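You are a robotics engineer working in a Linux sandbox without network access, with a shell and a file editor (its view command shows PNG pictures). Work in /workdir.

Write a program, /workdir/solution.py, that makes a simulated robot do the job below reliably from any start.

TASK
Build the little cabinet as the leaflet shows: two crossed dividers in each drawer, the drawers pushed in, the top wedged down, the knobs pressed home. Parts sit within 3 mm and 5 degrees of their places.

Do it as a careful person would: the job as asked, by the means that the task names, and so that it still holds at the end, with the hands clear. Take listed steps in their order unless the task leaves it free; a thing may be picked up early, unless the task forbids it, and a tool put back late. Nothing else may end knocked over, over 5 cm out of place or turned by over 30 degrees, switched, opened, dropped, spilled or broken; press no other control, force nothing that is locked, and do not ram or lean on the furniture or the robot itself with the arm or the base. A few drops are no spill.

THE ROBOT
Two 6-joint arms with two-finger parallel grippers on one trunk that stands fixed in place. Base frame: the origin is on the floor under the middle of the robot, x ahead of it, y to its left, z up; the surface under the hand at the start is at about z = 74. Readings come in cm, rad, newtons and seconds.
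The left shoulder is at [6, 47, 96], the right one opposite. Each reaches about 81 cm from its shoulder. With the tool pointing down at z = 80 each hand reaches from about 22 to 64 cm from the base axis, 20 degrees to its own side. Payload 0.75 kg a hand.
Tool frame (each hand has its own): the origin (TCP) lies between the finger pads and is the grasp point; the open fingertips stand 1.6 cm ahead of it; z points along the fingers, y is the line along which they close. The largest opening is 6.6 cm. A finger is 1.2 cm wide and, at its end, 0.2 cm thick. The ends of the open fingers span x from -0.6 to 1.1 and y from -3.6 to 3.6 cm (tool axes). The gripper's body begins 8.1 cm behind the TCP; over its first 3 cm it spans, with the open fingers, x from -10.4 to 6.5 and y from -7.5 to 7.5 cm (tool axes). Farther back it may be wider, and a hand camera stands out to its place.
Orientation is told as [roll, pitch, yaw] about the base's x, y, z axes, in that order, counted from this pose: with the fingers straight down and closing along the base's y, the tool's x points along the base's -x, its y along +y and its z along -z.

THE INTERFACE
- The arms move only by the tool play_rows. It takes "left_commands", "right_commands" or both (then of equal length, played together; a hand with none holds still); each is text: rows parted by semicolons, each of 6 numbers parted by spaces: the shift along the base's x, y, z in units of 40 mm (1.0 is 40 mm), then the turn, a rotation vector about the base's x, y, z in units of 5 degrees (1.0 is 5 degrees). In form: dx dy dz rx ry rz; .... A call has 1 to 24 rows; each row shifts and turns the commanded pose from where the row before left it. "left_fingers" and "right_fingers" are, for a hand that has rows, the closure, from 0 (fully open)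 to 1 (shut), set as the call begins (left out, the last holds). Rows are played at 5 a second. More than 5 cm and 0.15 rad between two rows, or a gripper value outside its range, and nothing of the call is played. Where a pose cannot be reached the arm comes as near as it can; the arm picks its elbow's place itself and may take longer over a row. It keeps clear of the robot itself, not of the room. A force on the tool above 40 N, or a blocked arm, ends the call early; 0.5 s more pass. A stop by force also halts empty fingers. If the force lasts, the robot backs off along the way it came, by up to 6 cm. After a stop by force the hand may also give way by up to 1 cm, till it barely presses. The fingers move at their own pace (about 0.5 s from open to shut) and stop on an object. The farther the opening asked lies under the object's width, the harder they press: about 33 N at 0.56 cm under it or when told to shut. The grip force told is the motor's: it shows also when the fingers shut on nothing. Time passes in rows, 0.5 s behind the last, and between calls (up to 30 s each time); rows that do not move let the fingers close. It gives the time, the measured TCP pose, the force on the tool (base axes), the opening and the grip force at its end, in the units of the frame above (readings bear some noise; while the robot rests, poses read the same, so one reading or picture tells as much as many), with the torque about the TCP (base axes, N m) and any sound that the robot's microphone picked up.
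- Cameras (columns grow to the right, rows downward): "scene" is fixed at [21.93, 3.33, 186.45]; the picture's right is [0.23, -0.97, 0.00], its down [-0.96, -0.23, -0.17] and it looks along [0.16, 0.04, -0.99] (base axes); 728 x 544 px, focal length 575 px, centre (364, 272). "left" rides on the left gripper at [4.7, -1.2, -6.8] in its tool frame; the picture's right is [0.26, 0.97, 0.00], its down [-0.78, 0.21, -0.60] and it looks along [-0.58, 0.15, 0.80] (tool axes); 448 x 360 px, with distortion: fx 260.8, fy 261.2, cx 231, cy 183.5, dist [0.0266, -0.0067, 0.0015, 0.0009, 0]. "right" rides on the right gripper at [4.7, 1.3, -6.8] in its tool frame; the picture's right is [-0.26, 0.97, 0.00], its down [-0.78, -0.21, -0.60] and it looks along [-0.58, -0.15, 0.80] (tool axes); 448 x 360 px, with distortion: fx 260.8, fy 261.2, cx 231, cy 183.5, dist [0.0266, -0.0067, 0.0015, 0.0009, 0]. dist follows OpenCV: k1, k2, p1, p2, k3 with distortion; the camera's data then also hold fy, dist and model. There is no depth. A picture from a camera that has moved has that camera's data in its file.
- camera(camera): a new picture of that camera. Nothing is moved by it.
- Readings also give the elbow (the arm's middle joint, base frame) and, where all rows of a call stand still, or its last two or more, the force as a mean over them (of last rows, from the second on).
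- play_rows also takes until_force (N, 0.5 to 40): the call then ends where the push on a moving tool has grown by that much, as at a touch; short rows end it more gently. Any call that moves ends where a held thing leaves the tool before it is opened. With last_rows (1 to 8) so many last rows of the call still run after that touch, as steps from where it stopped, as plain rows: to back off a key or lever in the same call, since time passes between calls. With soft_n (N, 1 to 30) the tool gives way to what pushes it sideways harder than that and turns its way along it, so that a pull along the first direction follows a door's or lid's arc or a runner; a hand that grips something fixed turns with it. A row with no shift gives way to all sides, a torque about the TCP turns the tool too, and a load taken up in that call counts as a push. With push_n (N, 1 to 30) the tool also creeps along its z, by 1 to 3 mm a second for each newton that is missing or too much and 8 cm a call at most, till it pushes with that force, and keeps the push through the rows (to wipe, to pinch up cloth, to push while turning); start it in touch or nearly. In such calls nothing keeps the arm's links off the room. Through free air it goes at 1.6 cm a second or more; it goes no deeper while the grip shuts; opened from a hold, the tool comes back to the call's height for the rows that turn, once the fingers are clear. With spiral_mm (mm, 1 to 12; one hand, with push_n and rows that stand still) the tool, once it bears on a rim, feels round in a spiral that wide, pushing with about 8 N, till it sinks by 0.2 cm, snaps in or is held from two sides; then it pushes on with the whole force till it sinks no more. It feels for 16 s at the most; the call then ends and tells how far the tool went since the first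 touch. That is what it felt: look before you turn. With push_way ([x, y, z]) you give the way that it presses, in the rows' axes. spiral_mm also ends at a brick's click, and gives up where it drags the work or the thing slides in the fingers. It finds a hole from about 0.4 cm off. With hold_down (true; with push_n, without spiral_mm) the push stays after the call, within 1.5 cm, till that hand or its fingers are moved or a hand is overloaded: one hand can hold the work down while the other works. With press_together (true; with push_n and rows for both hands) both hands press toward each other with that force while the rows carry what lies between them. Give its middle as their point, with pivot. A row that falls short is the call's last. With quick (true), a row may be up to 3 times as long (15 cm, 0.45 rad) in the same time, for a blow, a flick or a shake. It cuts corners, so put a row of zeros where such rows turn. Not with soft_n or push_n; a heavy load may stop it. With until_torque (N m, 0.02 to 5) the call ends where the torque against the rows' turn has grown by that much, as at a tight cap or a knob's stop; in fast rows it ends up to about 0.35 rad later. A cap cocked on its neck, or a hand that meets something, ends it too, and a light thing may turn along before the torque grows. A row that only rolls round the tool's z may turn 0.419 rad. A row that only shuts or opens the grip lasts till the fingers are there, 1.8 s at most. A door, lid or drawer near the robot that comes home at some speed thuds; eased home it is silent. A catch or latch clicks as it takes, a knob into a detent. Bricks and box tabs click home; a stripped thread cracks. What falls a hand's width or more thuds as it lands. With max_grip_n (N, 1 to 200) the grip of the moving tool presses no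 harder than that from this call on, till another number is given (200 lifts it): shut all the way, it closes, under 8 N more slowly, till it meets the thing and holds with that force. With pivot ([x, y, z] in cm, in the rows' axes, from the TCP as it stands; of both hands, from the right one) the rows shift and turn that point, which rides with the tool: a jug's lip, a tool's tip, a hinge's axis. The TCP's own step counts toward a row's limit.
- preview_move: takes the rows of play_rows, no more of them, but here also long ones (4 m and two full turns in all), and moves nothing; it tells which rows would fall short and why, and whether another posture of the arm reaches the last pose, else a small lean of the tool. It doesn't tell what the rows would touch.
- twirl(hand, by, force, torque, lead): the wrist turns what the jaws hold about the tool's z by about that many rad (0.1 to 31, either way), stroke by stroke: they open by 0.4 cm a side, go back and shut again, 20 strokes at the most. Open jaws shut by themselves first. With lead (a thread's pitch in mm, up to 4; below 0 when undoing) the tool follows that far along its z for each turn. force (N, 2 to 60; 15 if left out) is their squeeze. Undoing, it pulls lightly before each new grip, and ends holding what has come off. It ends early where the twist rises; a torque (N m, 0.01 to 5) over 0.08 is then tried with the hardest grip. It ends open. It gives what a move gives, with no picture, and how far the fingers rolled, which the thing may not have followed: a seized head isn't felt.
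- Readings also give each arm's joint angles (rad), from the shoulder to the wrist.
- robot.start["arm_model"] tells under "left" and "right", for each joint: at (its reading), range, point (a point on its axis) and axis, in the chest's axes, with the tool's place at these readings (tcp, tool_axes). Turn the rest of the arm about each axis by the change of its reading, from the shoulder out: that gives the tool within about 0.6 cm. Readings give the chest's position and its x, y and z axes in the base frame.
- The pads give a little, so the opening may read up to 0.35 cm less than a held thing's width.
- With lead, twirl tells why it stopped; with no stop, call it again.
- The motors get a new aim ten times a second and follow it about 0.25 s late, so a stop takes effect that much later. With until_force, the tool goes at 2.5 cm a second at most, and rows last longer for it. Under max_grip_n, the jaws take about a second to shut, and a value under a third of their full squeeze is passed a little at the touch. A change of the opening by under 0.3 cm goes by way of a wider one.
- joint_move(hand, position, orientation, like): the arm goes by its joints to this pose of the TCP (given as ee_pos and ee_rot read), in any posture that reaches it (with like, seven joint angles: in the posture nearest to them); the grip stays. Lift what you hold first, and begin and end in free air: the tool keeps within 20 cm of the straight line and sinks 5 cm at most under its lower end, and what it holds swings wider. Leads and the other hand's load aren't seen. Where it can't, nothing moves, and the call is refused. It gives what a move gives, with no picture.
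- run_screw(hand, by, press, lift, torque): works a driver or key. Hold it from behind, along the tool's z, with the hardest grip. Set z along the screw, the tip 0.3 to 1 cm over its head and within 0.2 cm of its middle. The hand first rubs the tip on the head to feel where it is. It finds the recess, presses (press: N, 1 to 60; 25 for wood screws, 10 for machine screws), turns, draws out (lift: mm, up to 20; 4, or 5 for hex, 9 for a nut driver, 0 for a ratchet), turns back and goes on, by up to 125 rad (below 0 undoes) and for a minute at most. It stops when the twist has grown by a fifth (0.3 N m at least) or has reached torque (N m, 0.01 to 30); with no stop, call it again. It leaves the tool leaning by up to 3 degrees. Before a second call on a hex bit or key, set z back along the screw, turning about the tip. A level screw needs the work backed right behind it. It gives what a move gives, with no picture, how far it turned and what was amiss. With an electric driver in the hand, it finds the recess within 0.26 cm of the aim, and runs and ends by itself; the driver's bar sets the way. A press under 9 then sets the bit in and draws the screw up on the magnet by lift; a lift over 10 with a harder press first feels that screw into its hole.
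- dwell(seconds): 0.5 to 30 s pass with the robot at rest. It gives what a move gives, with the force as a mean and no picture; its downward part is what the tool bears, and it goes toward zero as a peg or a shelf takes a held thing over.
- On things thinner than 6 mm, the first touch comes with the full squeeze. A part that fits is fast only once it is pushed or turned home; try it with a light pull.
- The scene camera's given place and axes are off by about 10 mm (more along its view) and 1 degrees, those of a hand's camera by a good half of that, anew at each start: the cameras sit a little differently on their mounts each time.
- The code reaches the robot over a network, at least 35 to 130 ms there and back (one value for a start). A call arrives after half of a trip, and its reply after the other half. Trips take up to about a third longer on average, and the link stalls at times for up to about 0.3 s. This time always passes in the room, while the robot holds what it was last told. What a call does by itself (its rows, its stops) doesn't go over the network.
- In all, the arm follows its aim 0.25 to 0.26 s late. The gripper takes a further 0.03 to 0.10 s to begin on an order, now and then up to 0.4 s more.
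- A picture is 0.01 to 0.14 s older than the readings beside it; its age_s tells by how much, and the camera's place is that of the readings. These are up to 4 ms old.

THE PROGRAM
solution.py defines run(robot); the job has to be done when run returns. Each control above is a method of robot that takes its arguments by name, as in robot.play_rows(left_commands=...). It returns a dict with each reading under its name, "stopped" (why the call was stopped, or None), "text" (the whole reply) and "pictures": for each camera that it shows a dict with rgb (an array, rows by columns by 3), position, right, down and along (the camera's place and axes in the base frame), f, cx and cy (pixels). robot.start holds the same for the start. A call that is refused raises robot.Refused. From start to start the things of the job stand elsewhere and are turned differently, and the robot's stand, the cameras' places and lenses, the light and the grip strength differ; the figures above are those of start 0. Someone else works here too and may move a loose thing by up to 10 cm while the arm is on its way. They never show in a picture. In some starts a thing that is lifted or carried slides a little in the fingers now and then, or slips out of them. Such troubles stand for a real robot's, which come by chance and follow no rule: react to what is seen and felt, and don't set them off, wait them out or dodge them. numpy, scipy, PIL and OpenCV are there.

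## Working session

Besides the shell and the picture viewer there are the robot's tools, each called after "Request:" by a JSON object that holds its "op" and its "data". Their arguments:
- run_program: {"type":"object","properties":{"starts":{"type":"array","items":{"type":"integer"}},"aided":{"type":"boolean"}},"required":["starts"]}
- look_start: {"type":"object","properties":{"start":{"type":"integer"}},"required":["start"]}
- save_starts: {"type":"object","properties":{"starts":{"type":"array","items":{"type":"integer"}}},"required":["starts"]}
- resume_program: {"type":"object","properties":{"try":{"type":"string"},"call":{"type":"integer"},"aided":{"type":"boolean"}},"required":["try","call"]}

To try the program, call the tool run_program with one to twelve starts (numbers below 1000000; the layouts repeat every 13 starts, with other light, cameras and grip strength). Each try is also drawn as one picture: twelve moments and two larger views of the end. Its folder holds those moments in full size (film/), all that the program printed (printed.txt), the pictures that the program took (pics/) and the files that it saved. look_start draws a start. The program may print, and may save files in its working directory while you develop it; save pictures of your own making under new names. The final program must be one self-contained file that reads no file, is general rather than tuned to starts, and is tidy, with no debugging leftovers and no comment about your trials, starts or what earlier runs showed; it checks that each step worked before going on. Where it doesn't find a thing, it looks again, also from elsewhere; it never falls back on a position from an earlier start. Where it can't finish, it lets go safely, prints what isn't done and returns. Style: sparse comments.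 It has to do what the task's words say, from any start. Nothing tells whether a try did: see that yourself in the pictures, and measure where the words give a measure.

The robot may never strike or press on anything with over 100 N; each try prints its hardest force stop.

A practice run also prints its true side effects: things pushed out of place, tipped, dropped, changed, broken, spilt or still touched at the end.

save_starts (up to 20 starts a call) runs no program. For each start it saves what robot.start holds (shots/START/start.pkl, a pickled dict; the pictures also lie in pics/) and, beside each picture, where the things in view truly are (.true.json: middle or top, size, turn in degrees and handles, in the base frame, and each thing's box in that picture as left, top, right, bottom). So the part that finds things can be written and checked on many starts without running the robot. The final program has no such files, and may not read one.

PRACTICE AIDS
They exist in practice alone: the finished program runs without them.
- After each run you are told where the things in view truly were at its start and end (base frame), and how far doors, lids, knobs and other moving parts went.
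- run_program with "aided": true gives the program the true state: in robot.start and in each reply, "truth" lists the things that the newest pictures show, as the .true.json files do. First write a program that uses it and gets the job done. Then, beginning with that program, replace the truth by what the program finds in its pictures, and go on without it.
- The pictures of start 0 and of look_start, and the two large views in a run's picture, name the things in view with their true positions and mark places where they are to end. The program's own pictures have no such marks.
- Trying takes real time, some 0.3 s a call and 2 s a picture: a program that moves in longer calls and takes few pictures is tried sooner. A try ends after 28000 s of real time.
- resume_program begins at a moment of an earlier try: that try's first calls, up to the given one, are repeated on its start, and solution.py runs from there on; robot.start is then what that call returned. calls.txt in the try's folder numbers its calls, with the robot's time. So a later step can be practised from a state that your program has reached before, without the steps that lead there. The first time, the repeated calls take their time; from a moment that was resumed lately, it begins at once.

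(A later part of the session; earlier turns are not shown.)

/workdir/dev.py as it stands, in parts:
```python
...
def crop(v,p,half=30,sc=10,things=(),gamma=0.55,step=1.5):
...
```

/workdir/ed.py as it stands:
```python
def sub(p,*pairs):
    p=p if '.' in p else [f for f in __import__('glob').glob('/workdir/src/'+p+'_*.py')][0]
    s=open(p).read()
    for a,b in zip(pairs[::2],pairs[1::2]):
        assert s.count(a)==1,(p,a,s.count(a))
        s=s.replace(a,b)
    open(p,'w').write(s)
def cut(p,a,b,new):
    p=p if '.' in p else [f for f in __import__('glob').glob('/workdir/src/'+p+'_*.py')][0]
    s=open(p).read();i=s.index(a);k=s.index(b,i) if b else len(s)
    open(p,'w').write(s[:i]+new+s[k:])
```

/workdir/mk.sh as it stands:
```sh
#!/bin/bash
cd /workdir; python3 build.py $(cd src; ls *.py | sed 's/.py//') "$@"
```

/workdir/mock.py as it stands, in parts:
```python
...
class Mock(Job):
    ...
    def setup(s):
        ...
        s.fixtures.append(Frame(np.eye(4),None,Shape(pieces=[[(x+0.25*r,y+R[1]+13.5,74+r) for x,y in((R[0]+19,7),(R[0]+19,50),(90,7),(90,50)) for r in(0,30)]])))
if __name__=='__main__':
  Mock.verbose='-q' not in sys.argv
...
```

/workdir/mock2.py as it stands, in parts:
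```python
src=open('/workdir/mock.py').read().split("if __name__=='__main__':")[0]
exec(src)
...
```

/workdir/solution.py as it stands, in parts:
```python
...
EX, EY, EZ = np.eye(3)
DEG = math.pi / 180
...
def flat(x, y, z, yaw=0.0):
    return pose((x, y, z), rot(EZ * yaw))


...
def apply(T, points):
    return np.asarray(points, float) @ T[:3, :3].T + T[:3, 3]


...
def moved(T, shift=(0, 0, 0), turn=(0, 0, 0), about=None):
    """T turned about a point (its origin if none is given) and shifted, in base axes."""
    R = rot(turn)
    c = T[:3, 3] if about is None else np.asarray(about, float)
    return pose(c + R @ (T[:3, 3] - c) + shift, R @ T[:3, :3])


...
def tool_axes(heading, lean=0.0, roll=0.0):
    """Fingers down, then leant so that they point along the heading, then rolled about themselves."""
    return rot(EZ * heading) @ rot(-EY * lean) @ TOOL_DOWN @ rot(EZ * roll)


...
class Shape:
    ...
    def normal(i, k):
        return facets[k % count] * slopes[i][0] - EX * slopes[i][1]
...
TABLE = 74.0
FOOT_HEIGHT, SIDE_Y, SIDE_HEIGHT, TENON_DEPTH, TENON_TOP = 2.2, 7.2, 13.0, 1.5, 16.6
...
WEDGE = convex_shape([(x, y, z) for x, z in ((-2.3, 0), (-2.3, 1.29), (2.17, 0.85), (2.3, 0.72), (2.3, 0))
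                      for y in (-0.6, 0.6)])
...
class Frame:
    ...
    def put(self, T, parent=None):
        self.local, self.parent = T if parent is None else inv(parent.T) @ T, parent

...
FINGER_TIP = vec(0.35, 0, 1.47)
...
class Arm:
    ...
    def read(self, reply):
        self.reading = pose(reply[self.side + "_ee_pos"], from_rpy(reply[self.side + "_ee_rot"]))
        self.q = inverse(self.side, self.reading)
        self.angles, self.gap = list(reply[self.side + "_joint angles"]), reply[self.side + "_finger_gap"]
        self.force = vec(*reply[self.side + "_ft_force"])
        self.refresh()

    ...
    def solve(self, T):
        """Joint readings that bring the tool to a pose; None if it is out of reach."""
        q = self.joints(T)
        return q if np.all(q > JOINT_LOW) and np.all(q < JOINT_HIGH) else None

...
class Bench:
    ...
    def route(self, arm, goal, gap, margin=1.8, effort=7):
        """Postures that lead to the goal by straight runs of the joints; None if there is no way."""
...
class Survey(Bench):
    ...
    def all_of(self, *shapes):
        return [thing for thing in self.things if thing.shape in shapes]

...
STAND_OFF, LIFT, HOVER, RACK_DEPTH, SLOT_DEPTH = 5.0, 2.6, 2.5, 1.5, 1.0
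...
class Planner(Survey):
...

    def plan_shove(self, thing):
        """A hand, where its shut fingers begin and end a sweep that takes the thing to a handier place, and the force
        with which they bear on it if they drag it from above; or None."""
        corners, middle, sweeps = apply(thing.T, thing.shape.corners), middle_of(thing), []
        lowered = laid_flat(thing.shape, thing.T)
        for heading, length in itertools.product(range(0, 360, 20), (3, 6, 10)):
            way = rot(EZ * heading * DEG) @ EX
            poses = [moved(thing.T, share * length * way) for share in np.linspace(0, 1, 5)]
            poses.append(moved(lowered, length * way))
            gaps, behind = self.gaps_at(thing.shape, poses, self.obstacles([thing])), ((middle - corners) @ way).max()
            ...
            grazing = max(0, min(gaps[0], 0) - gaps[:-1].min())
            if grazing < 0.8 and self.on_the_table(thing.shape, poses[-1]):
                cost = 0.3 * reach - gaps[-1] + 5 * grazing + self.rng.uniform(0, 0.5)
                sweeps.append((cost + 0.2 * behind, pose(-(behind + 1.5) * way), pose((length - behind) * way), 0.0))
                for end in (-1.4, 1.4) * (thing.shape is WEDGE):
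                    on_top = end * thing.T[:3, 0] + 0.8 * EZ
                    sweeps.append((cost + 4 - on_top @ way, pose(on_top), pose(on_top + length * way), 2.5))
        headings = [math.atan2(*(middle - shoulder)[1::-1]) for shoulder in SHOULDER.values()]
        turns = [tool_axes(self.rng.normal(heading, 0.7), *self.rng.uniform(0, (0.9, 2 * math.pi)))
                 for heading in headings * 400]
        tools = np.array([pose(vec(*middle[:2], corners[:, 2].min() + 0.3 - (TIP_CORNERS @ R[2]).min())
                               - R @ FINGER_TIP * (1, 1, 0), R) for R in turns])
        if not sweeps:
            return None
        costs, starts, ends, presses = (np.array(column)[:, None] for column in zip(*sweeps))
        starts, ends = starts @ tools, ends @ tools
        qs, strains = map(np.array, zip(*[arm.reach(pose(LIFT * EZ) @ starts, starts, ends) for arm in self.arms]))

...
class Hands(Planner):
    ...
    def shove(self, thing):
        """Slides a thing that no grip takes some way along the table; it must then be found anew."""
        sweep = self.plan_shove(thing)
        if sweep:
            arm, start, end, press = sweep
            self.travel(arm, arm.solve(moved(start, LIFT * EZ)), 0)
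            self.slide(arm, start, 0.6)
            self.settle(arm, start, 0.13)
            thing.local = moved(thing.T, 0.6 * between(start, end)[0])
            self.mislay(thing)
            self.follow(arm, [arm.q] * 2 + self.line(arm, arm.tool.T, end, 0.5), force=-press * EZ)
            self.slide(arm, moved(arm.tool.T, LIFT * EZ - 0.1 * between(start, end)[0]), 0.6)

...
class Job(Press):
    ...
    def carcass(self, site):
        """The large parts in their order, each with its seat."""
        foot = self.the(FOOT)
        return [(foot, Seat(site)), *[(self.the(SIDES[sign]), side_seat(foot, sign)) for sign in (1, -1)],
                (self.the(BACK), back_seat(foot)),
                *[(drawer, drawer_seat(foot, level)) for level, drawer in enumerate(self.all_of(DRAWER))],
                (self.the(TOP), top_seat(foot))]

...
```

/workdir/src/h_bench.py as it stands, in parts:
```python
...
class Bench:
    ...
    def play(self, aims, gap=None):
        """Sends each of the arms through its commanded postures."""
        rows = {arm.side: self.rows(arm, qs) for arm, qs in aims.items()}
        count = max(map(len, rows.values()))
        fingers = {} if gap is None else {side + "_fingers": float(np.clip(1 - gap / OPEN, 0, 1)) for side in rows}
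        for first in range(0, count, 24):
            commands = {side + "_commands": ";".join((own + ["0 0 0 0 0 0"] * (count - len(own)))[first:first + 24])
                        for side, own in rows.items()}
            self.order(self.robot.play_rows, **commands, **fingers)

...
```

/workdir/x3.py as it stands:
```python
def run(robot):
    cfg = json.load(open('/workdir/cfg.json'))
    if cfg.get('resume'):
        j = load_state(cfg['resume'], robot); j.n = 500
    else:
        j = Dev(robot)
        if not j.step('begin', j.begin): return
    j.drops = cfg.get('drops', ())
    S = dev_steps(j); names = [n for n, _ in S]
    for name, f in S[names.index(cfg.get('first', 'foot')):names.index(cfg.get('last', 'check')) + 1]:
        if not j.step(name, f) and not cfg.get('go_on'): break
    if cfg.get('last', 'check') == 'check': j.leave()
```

View /workdir/runs/051_start213/film.png

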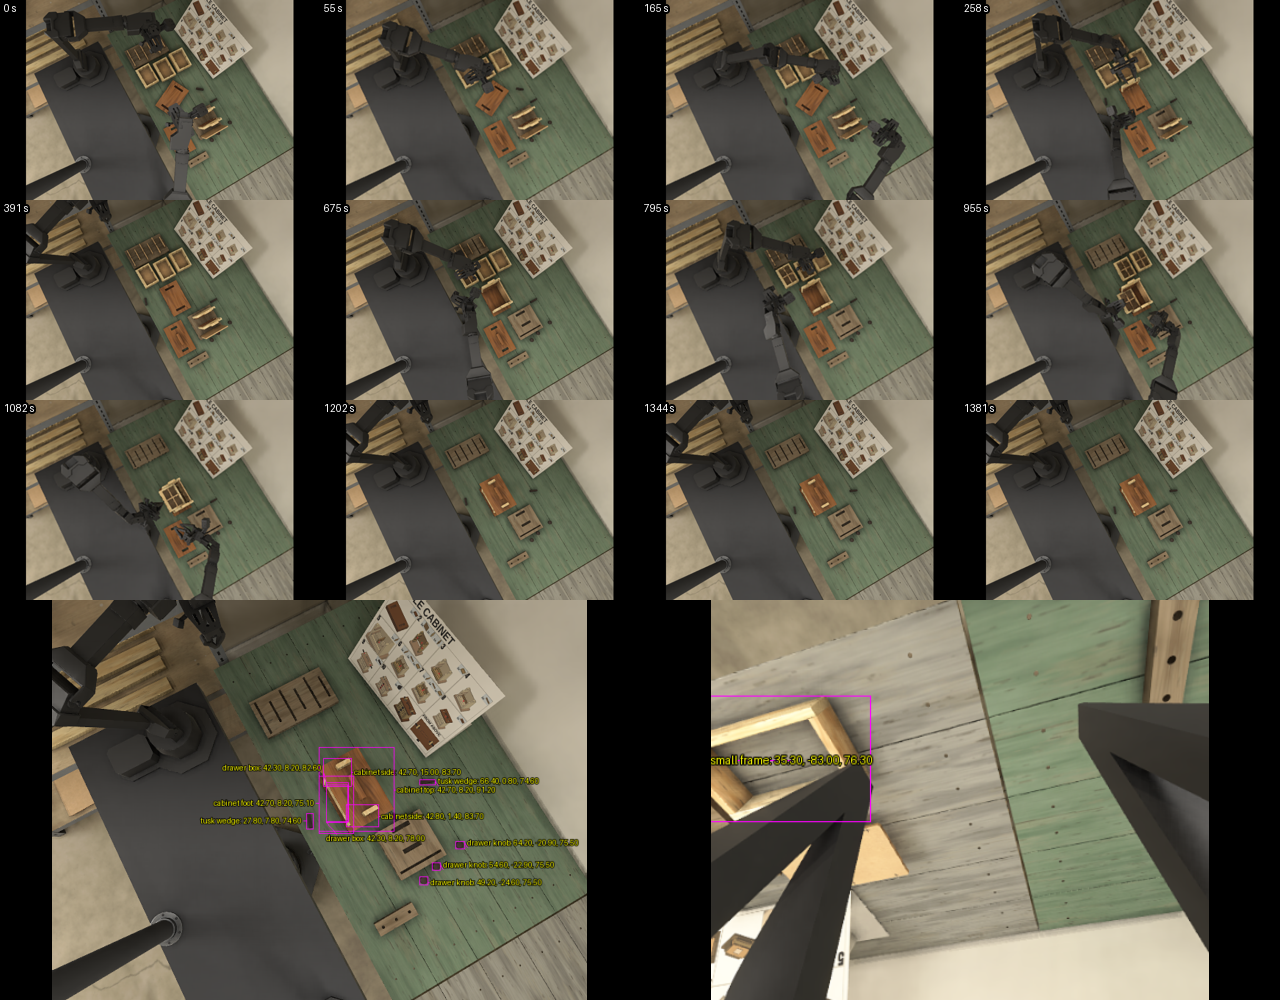

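```bash
cd /workdir && python3 - <<'E'
from PIL import Image, ImageDraw
import json
names=['861_scene','864_right','867_right','875_scene','878_left','881_scene','884_left','887_right','891_left','896_scene','899_left','905_left']
W,H=400,320
S=Image.new('RGB',(W*4,H*3))
for k,n in enumerate(names):
    im=Image.open(f'runs/051_start213/pics/{n}.png').convert('RGB')
    if 'scene' in n: im=im.crop((280,120,600,376))
    im=im.resize((W,H)); ImageDraw.Draw(im).text((4,4),n,fill='yellow'); S.paste(im,(k%4*W,k//4*H))
    d=json.load(open(f'runs/051_start213/pics/{n}.json')); print(n,[round(v,1) for v in d['position']],[round(v,2) for v in d['along']])
S.save('v/m213.png')
E
tail -75 runs/051_start213/calls.txt | tr '\n' ';' | sed 's/play_rows/p/g'
```

```text
861_scene [26.2, 0.1, 181.4] [0.07, 0.13, -0.99]
864_right [60.6, -14.6, 93.6] [0.09, 0.54, -0.84]
867_right [52.4, -11.1, 83.0] [0.85, 0.39, -0.37]
875_scene [26.2, 0.1, 181.4] [0.07, 0.13, -0.99]
878_left [63.5, 11.8, 93.1] [0.13, -0.49, -0.86]
881_scene [26.2, 0.1, 181.4] [0.07, 0.13, -0.99]
884_left [27.0, 23.8, 87.0] [-0.11, -0.62, -0.78]
887_right [29.8, 0.6, 101.4] [-0.19, 0.52, -0.83]
891_left [63.6, 11.7, 93.2] [0.13, -0.49, -0.86]
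896_scene [26.2, 0.1, 181.4] [0.07, 0.13, -0.99]
899_left [63.7, 11.8, 93.2] [0.13, -0.49, -0.86]
905_left [63.6, 11.8, 93.0] [0.13, -0.49, -0.86]
821 1153.9 s p;822 1154.0 s camera;823 1163.3 s p;824 1166.1 s p;825 1166.2 s camera;826 1168.2 s p;827 1169.4 s p;828 1170.2 s p;829 1171.8 s p;830 1177.2 s p;831 1179.0 s p;832 1183.9 s p;833 1184.0 s camera;834 1189.7 s p;835 1191.5 s p;836 1191.6 s camera;837 1200.0 s p;838 1201.8 s p;839 1201.9 s camera;840 1207.8 s p;841 1209.3 s p;842 1209.4 s camera;843 1217.0 s p;844 1218.4 s p;845 1218.5 s camera;846 1226.3 s p;847 1231.8 s p;848 1236.7 s p;849 1236.7 s camera;850 1245.6 s p;851 1247.5 s p;852 1252.9 s p;853 1254.3 s p;854 1254.4 s camera;855 1260.3 s p;856 1262.2 s p;857 1262.3 s camera;858 1270.4 s p;859 1272.2 s p;860 1272.3 s camera;861 1278.0 s p;862 1279.8 s p;863 1279.9 s camera;864 1288.0 s p;865 1289.8 s p;866 1289.9 s camera;867 1295.7 s p;868 1297.5 s p;869 1297.5 s camera;870 1306.5 s p;871 1308.3 s p;872 1308.4 s camera;873 1314.1 s p;874 1315.9 s p;875 1316.0 s camera;876 1324.5 s p;877 1326.5 s p;878 1326.5 s camera;879 1332.5 s p;880 1334.3 s p;881 1334.4 s camera;882 1342.6 s p;883 1344.4 s p;884 1344.5 s camera;885 1350.5 s p;886 1352.3 s p;887 1352.4 s camera;888 1360.6 s p;889 1362.4 s p;890 1362.5 s camera;891 1368.3 s p;892 1370.1 s p;893 1370.2 s camera;894 1379.1 s p;895 1380.9 s p;
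```

View /workdir/v/m213.png

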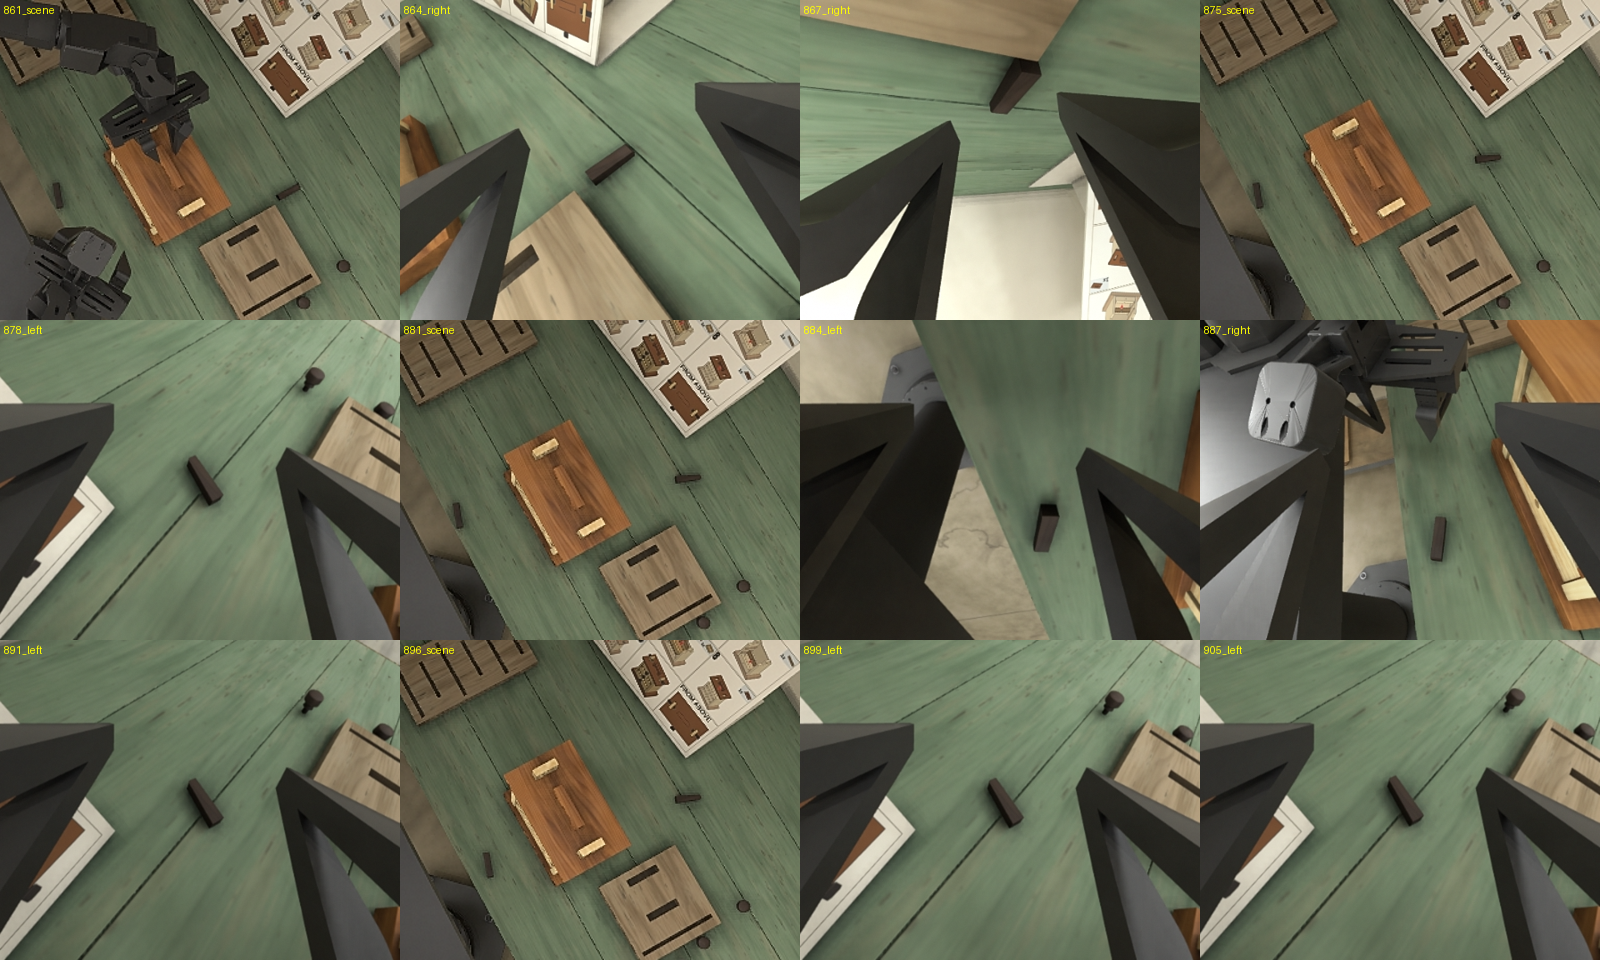

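View /workdir/runs/051_start210/film.png

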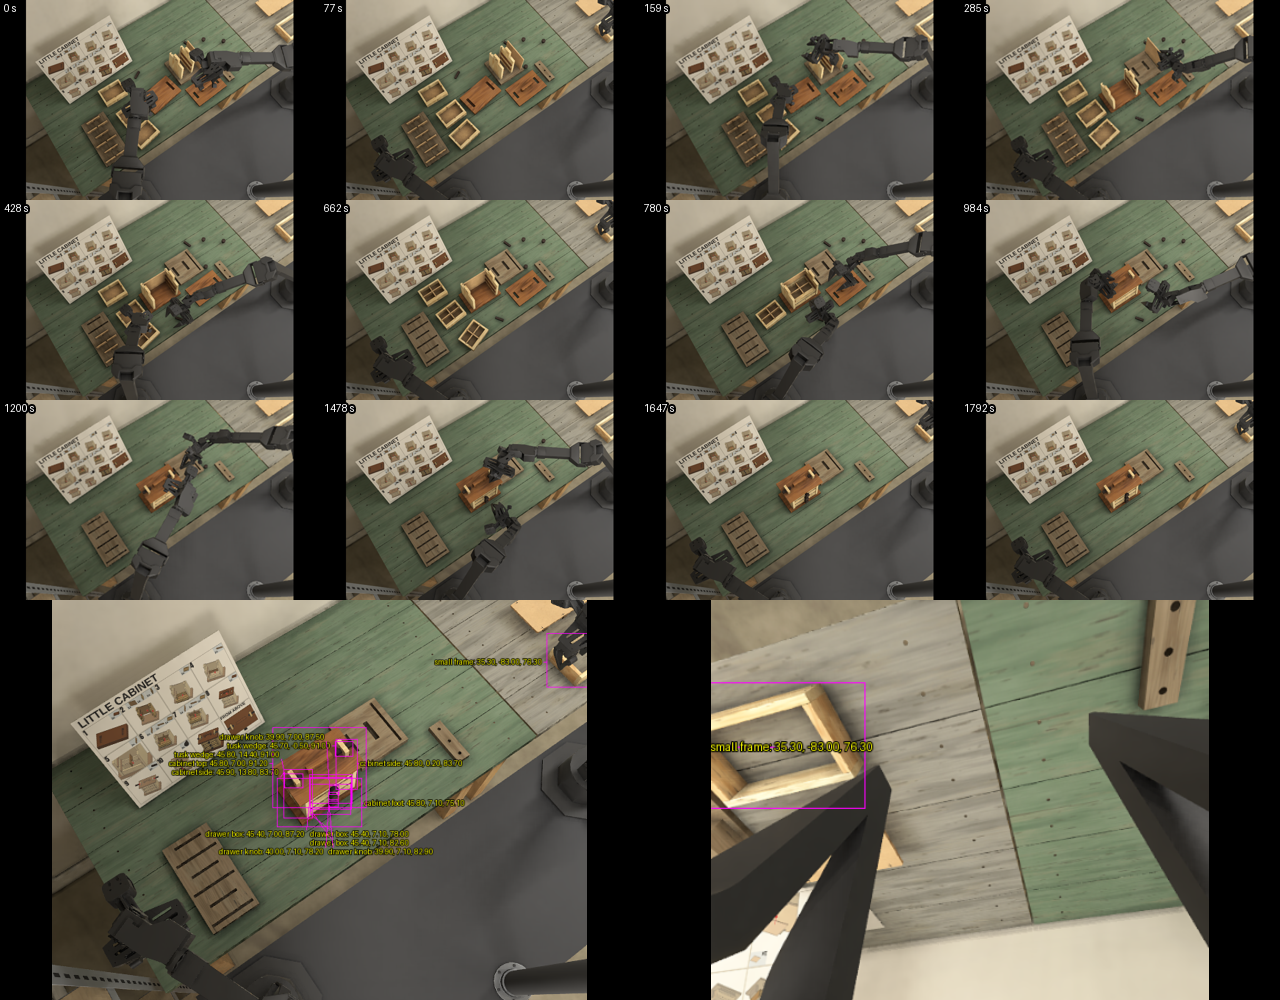

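```bash
cd /workdir && rm -rf src_1508 && cp -r src src_1508 && cat > e_3.py <<'E'
from ed import *
sub('j', "    def plan_shove(self, thing):\n", "    def plan_shove(self, thing, leans=(0, 0.9)):\n")
sub('j', "*self.rng.uniform(0, (0.9, 2 * math.pi)))", "*self.rng.uniform((leans[0], 0), (leans[1], 2 * math.pi)))")
sub('j', "        turns = [tool_axes(self.rng.normal(heading, 0.7), *self", "        turns = [tool_axes(self.rng.normal(heading, 0.7),\n                           *self")
sub('k', "        sweep = self.plan_shove(thing)\n", "        sweep = self.plan_shove(thing) or self.plan_shove(thing, (0.85, 1.2))\n")
E
python3 e_3.py && ./mk.sh x_dev.py x3.py >/dev/null; cat > t95.py <<'E'
exec(open('/workdir/mock.py').read().split("if __name__=='__main__':")[0])
Mock.verbose=False
m=Mock(5);m.setup()
for large,place in m.carcass(flat(42.7,8.2,TABLE+FOOT_HEIGHT,0)): large.put(place.T,place.parent)
w,w2=m.all_of(WEDGE); w2.put(flat(27.8,7.8,74,71*DEG))
for yaw in (160,340):
  w.put(flat(66.4,0.8,74,yaw*DEG))
  for leans in ((0,0.9),(0.85,1.2),(0.85,1.2)):
    t=time.time(); s=m.plan_shove(w,leans)
    print(yaw,leans,s and (s[0].side,apply(s[1],FINGER_TIP).round(1),apply(s[2],FINGER_TIP).round(1),s[1][:3,2].round(2),s[3],bool(m.route(s[0],s[0].solve(moved(s[1],LIFT*EZ)),0))),round(time.time()-t,1),flush=True)
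E
OMP_NUM_THREADS=1 timeout 90 python3 t95.py; cp final_1508.py solution.py
```

```text
160 (0, 0.9) None 0.9
160 (0.85, 1.2) None 0.7
160 (0.85, 1.2) None 0.7
340 (0, 0.9) None 0.7
340 (0.85, 1.2) None 0.6
340 (0.85, 1.2) None 0.7
```

```bash
cd /workdir && rm -rf src && cp -r src_1508 src && cp final_1508.py solution.py && cmp solution.py runs/051_start210/solution.py && echo "identical to the tried program" && python3 -c "import solution; print(callable(solution.run))"
```

```text
identical to the tried program
True
```

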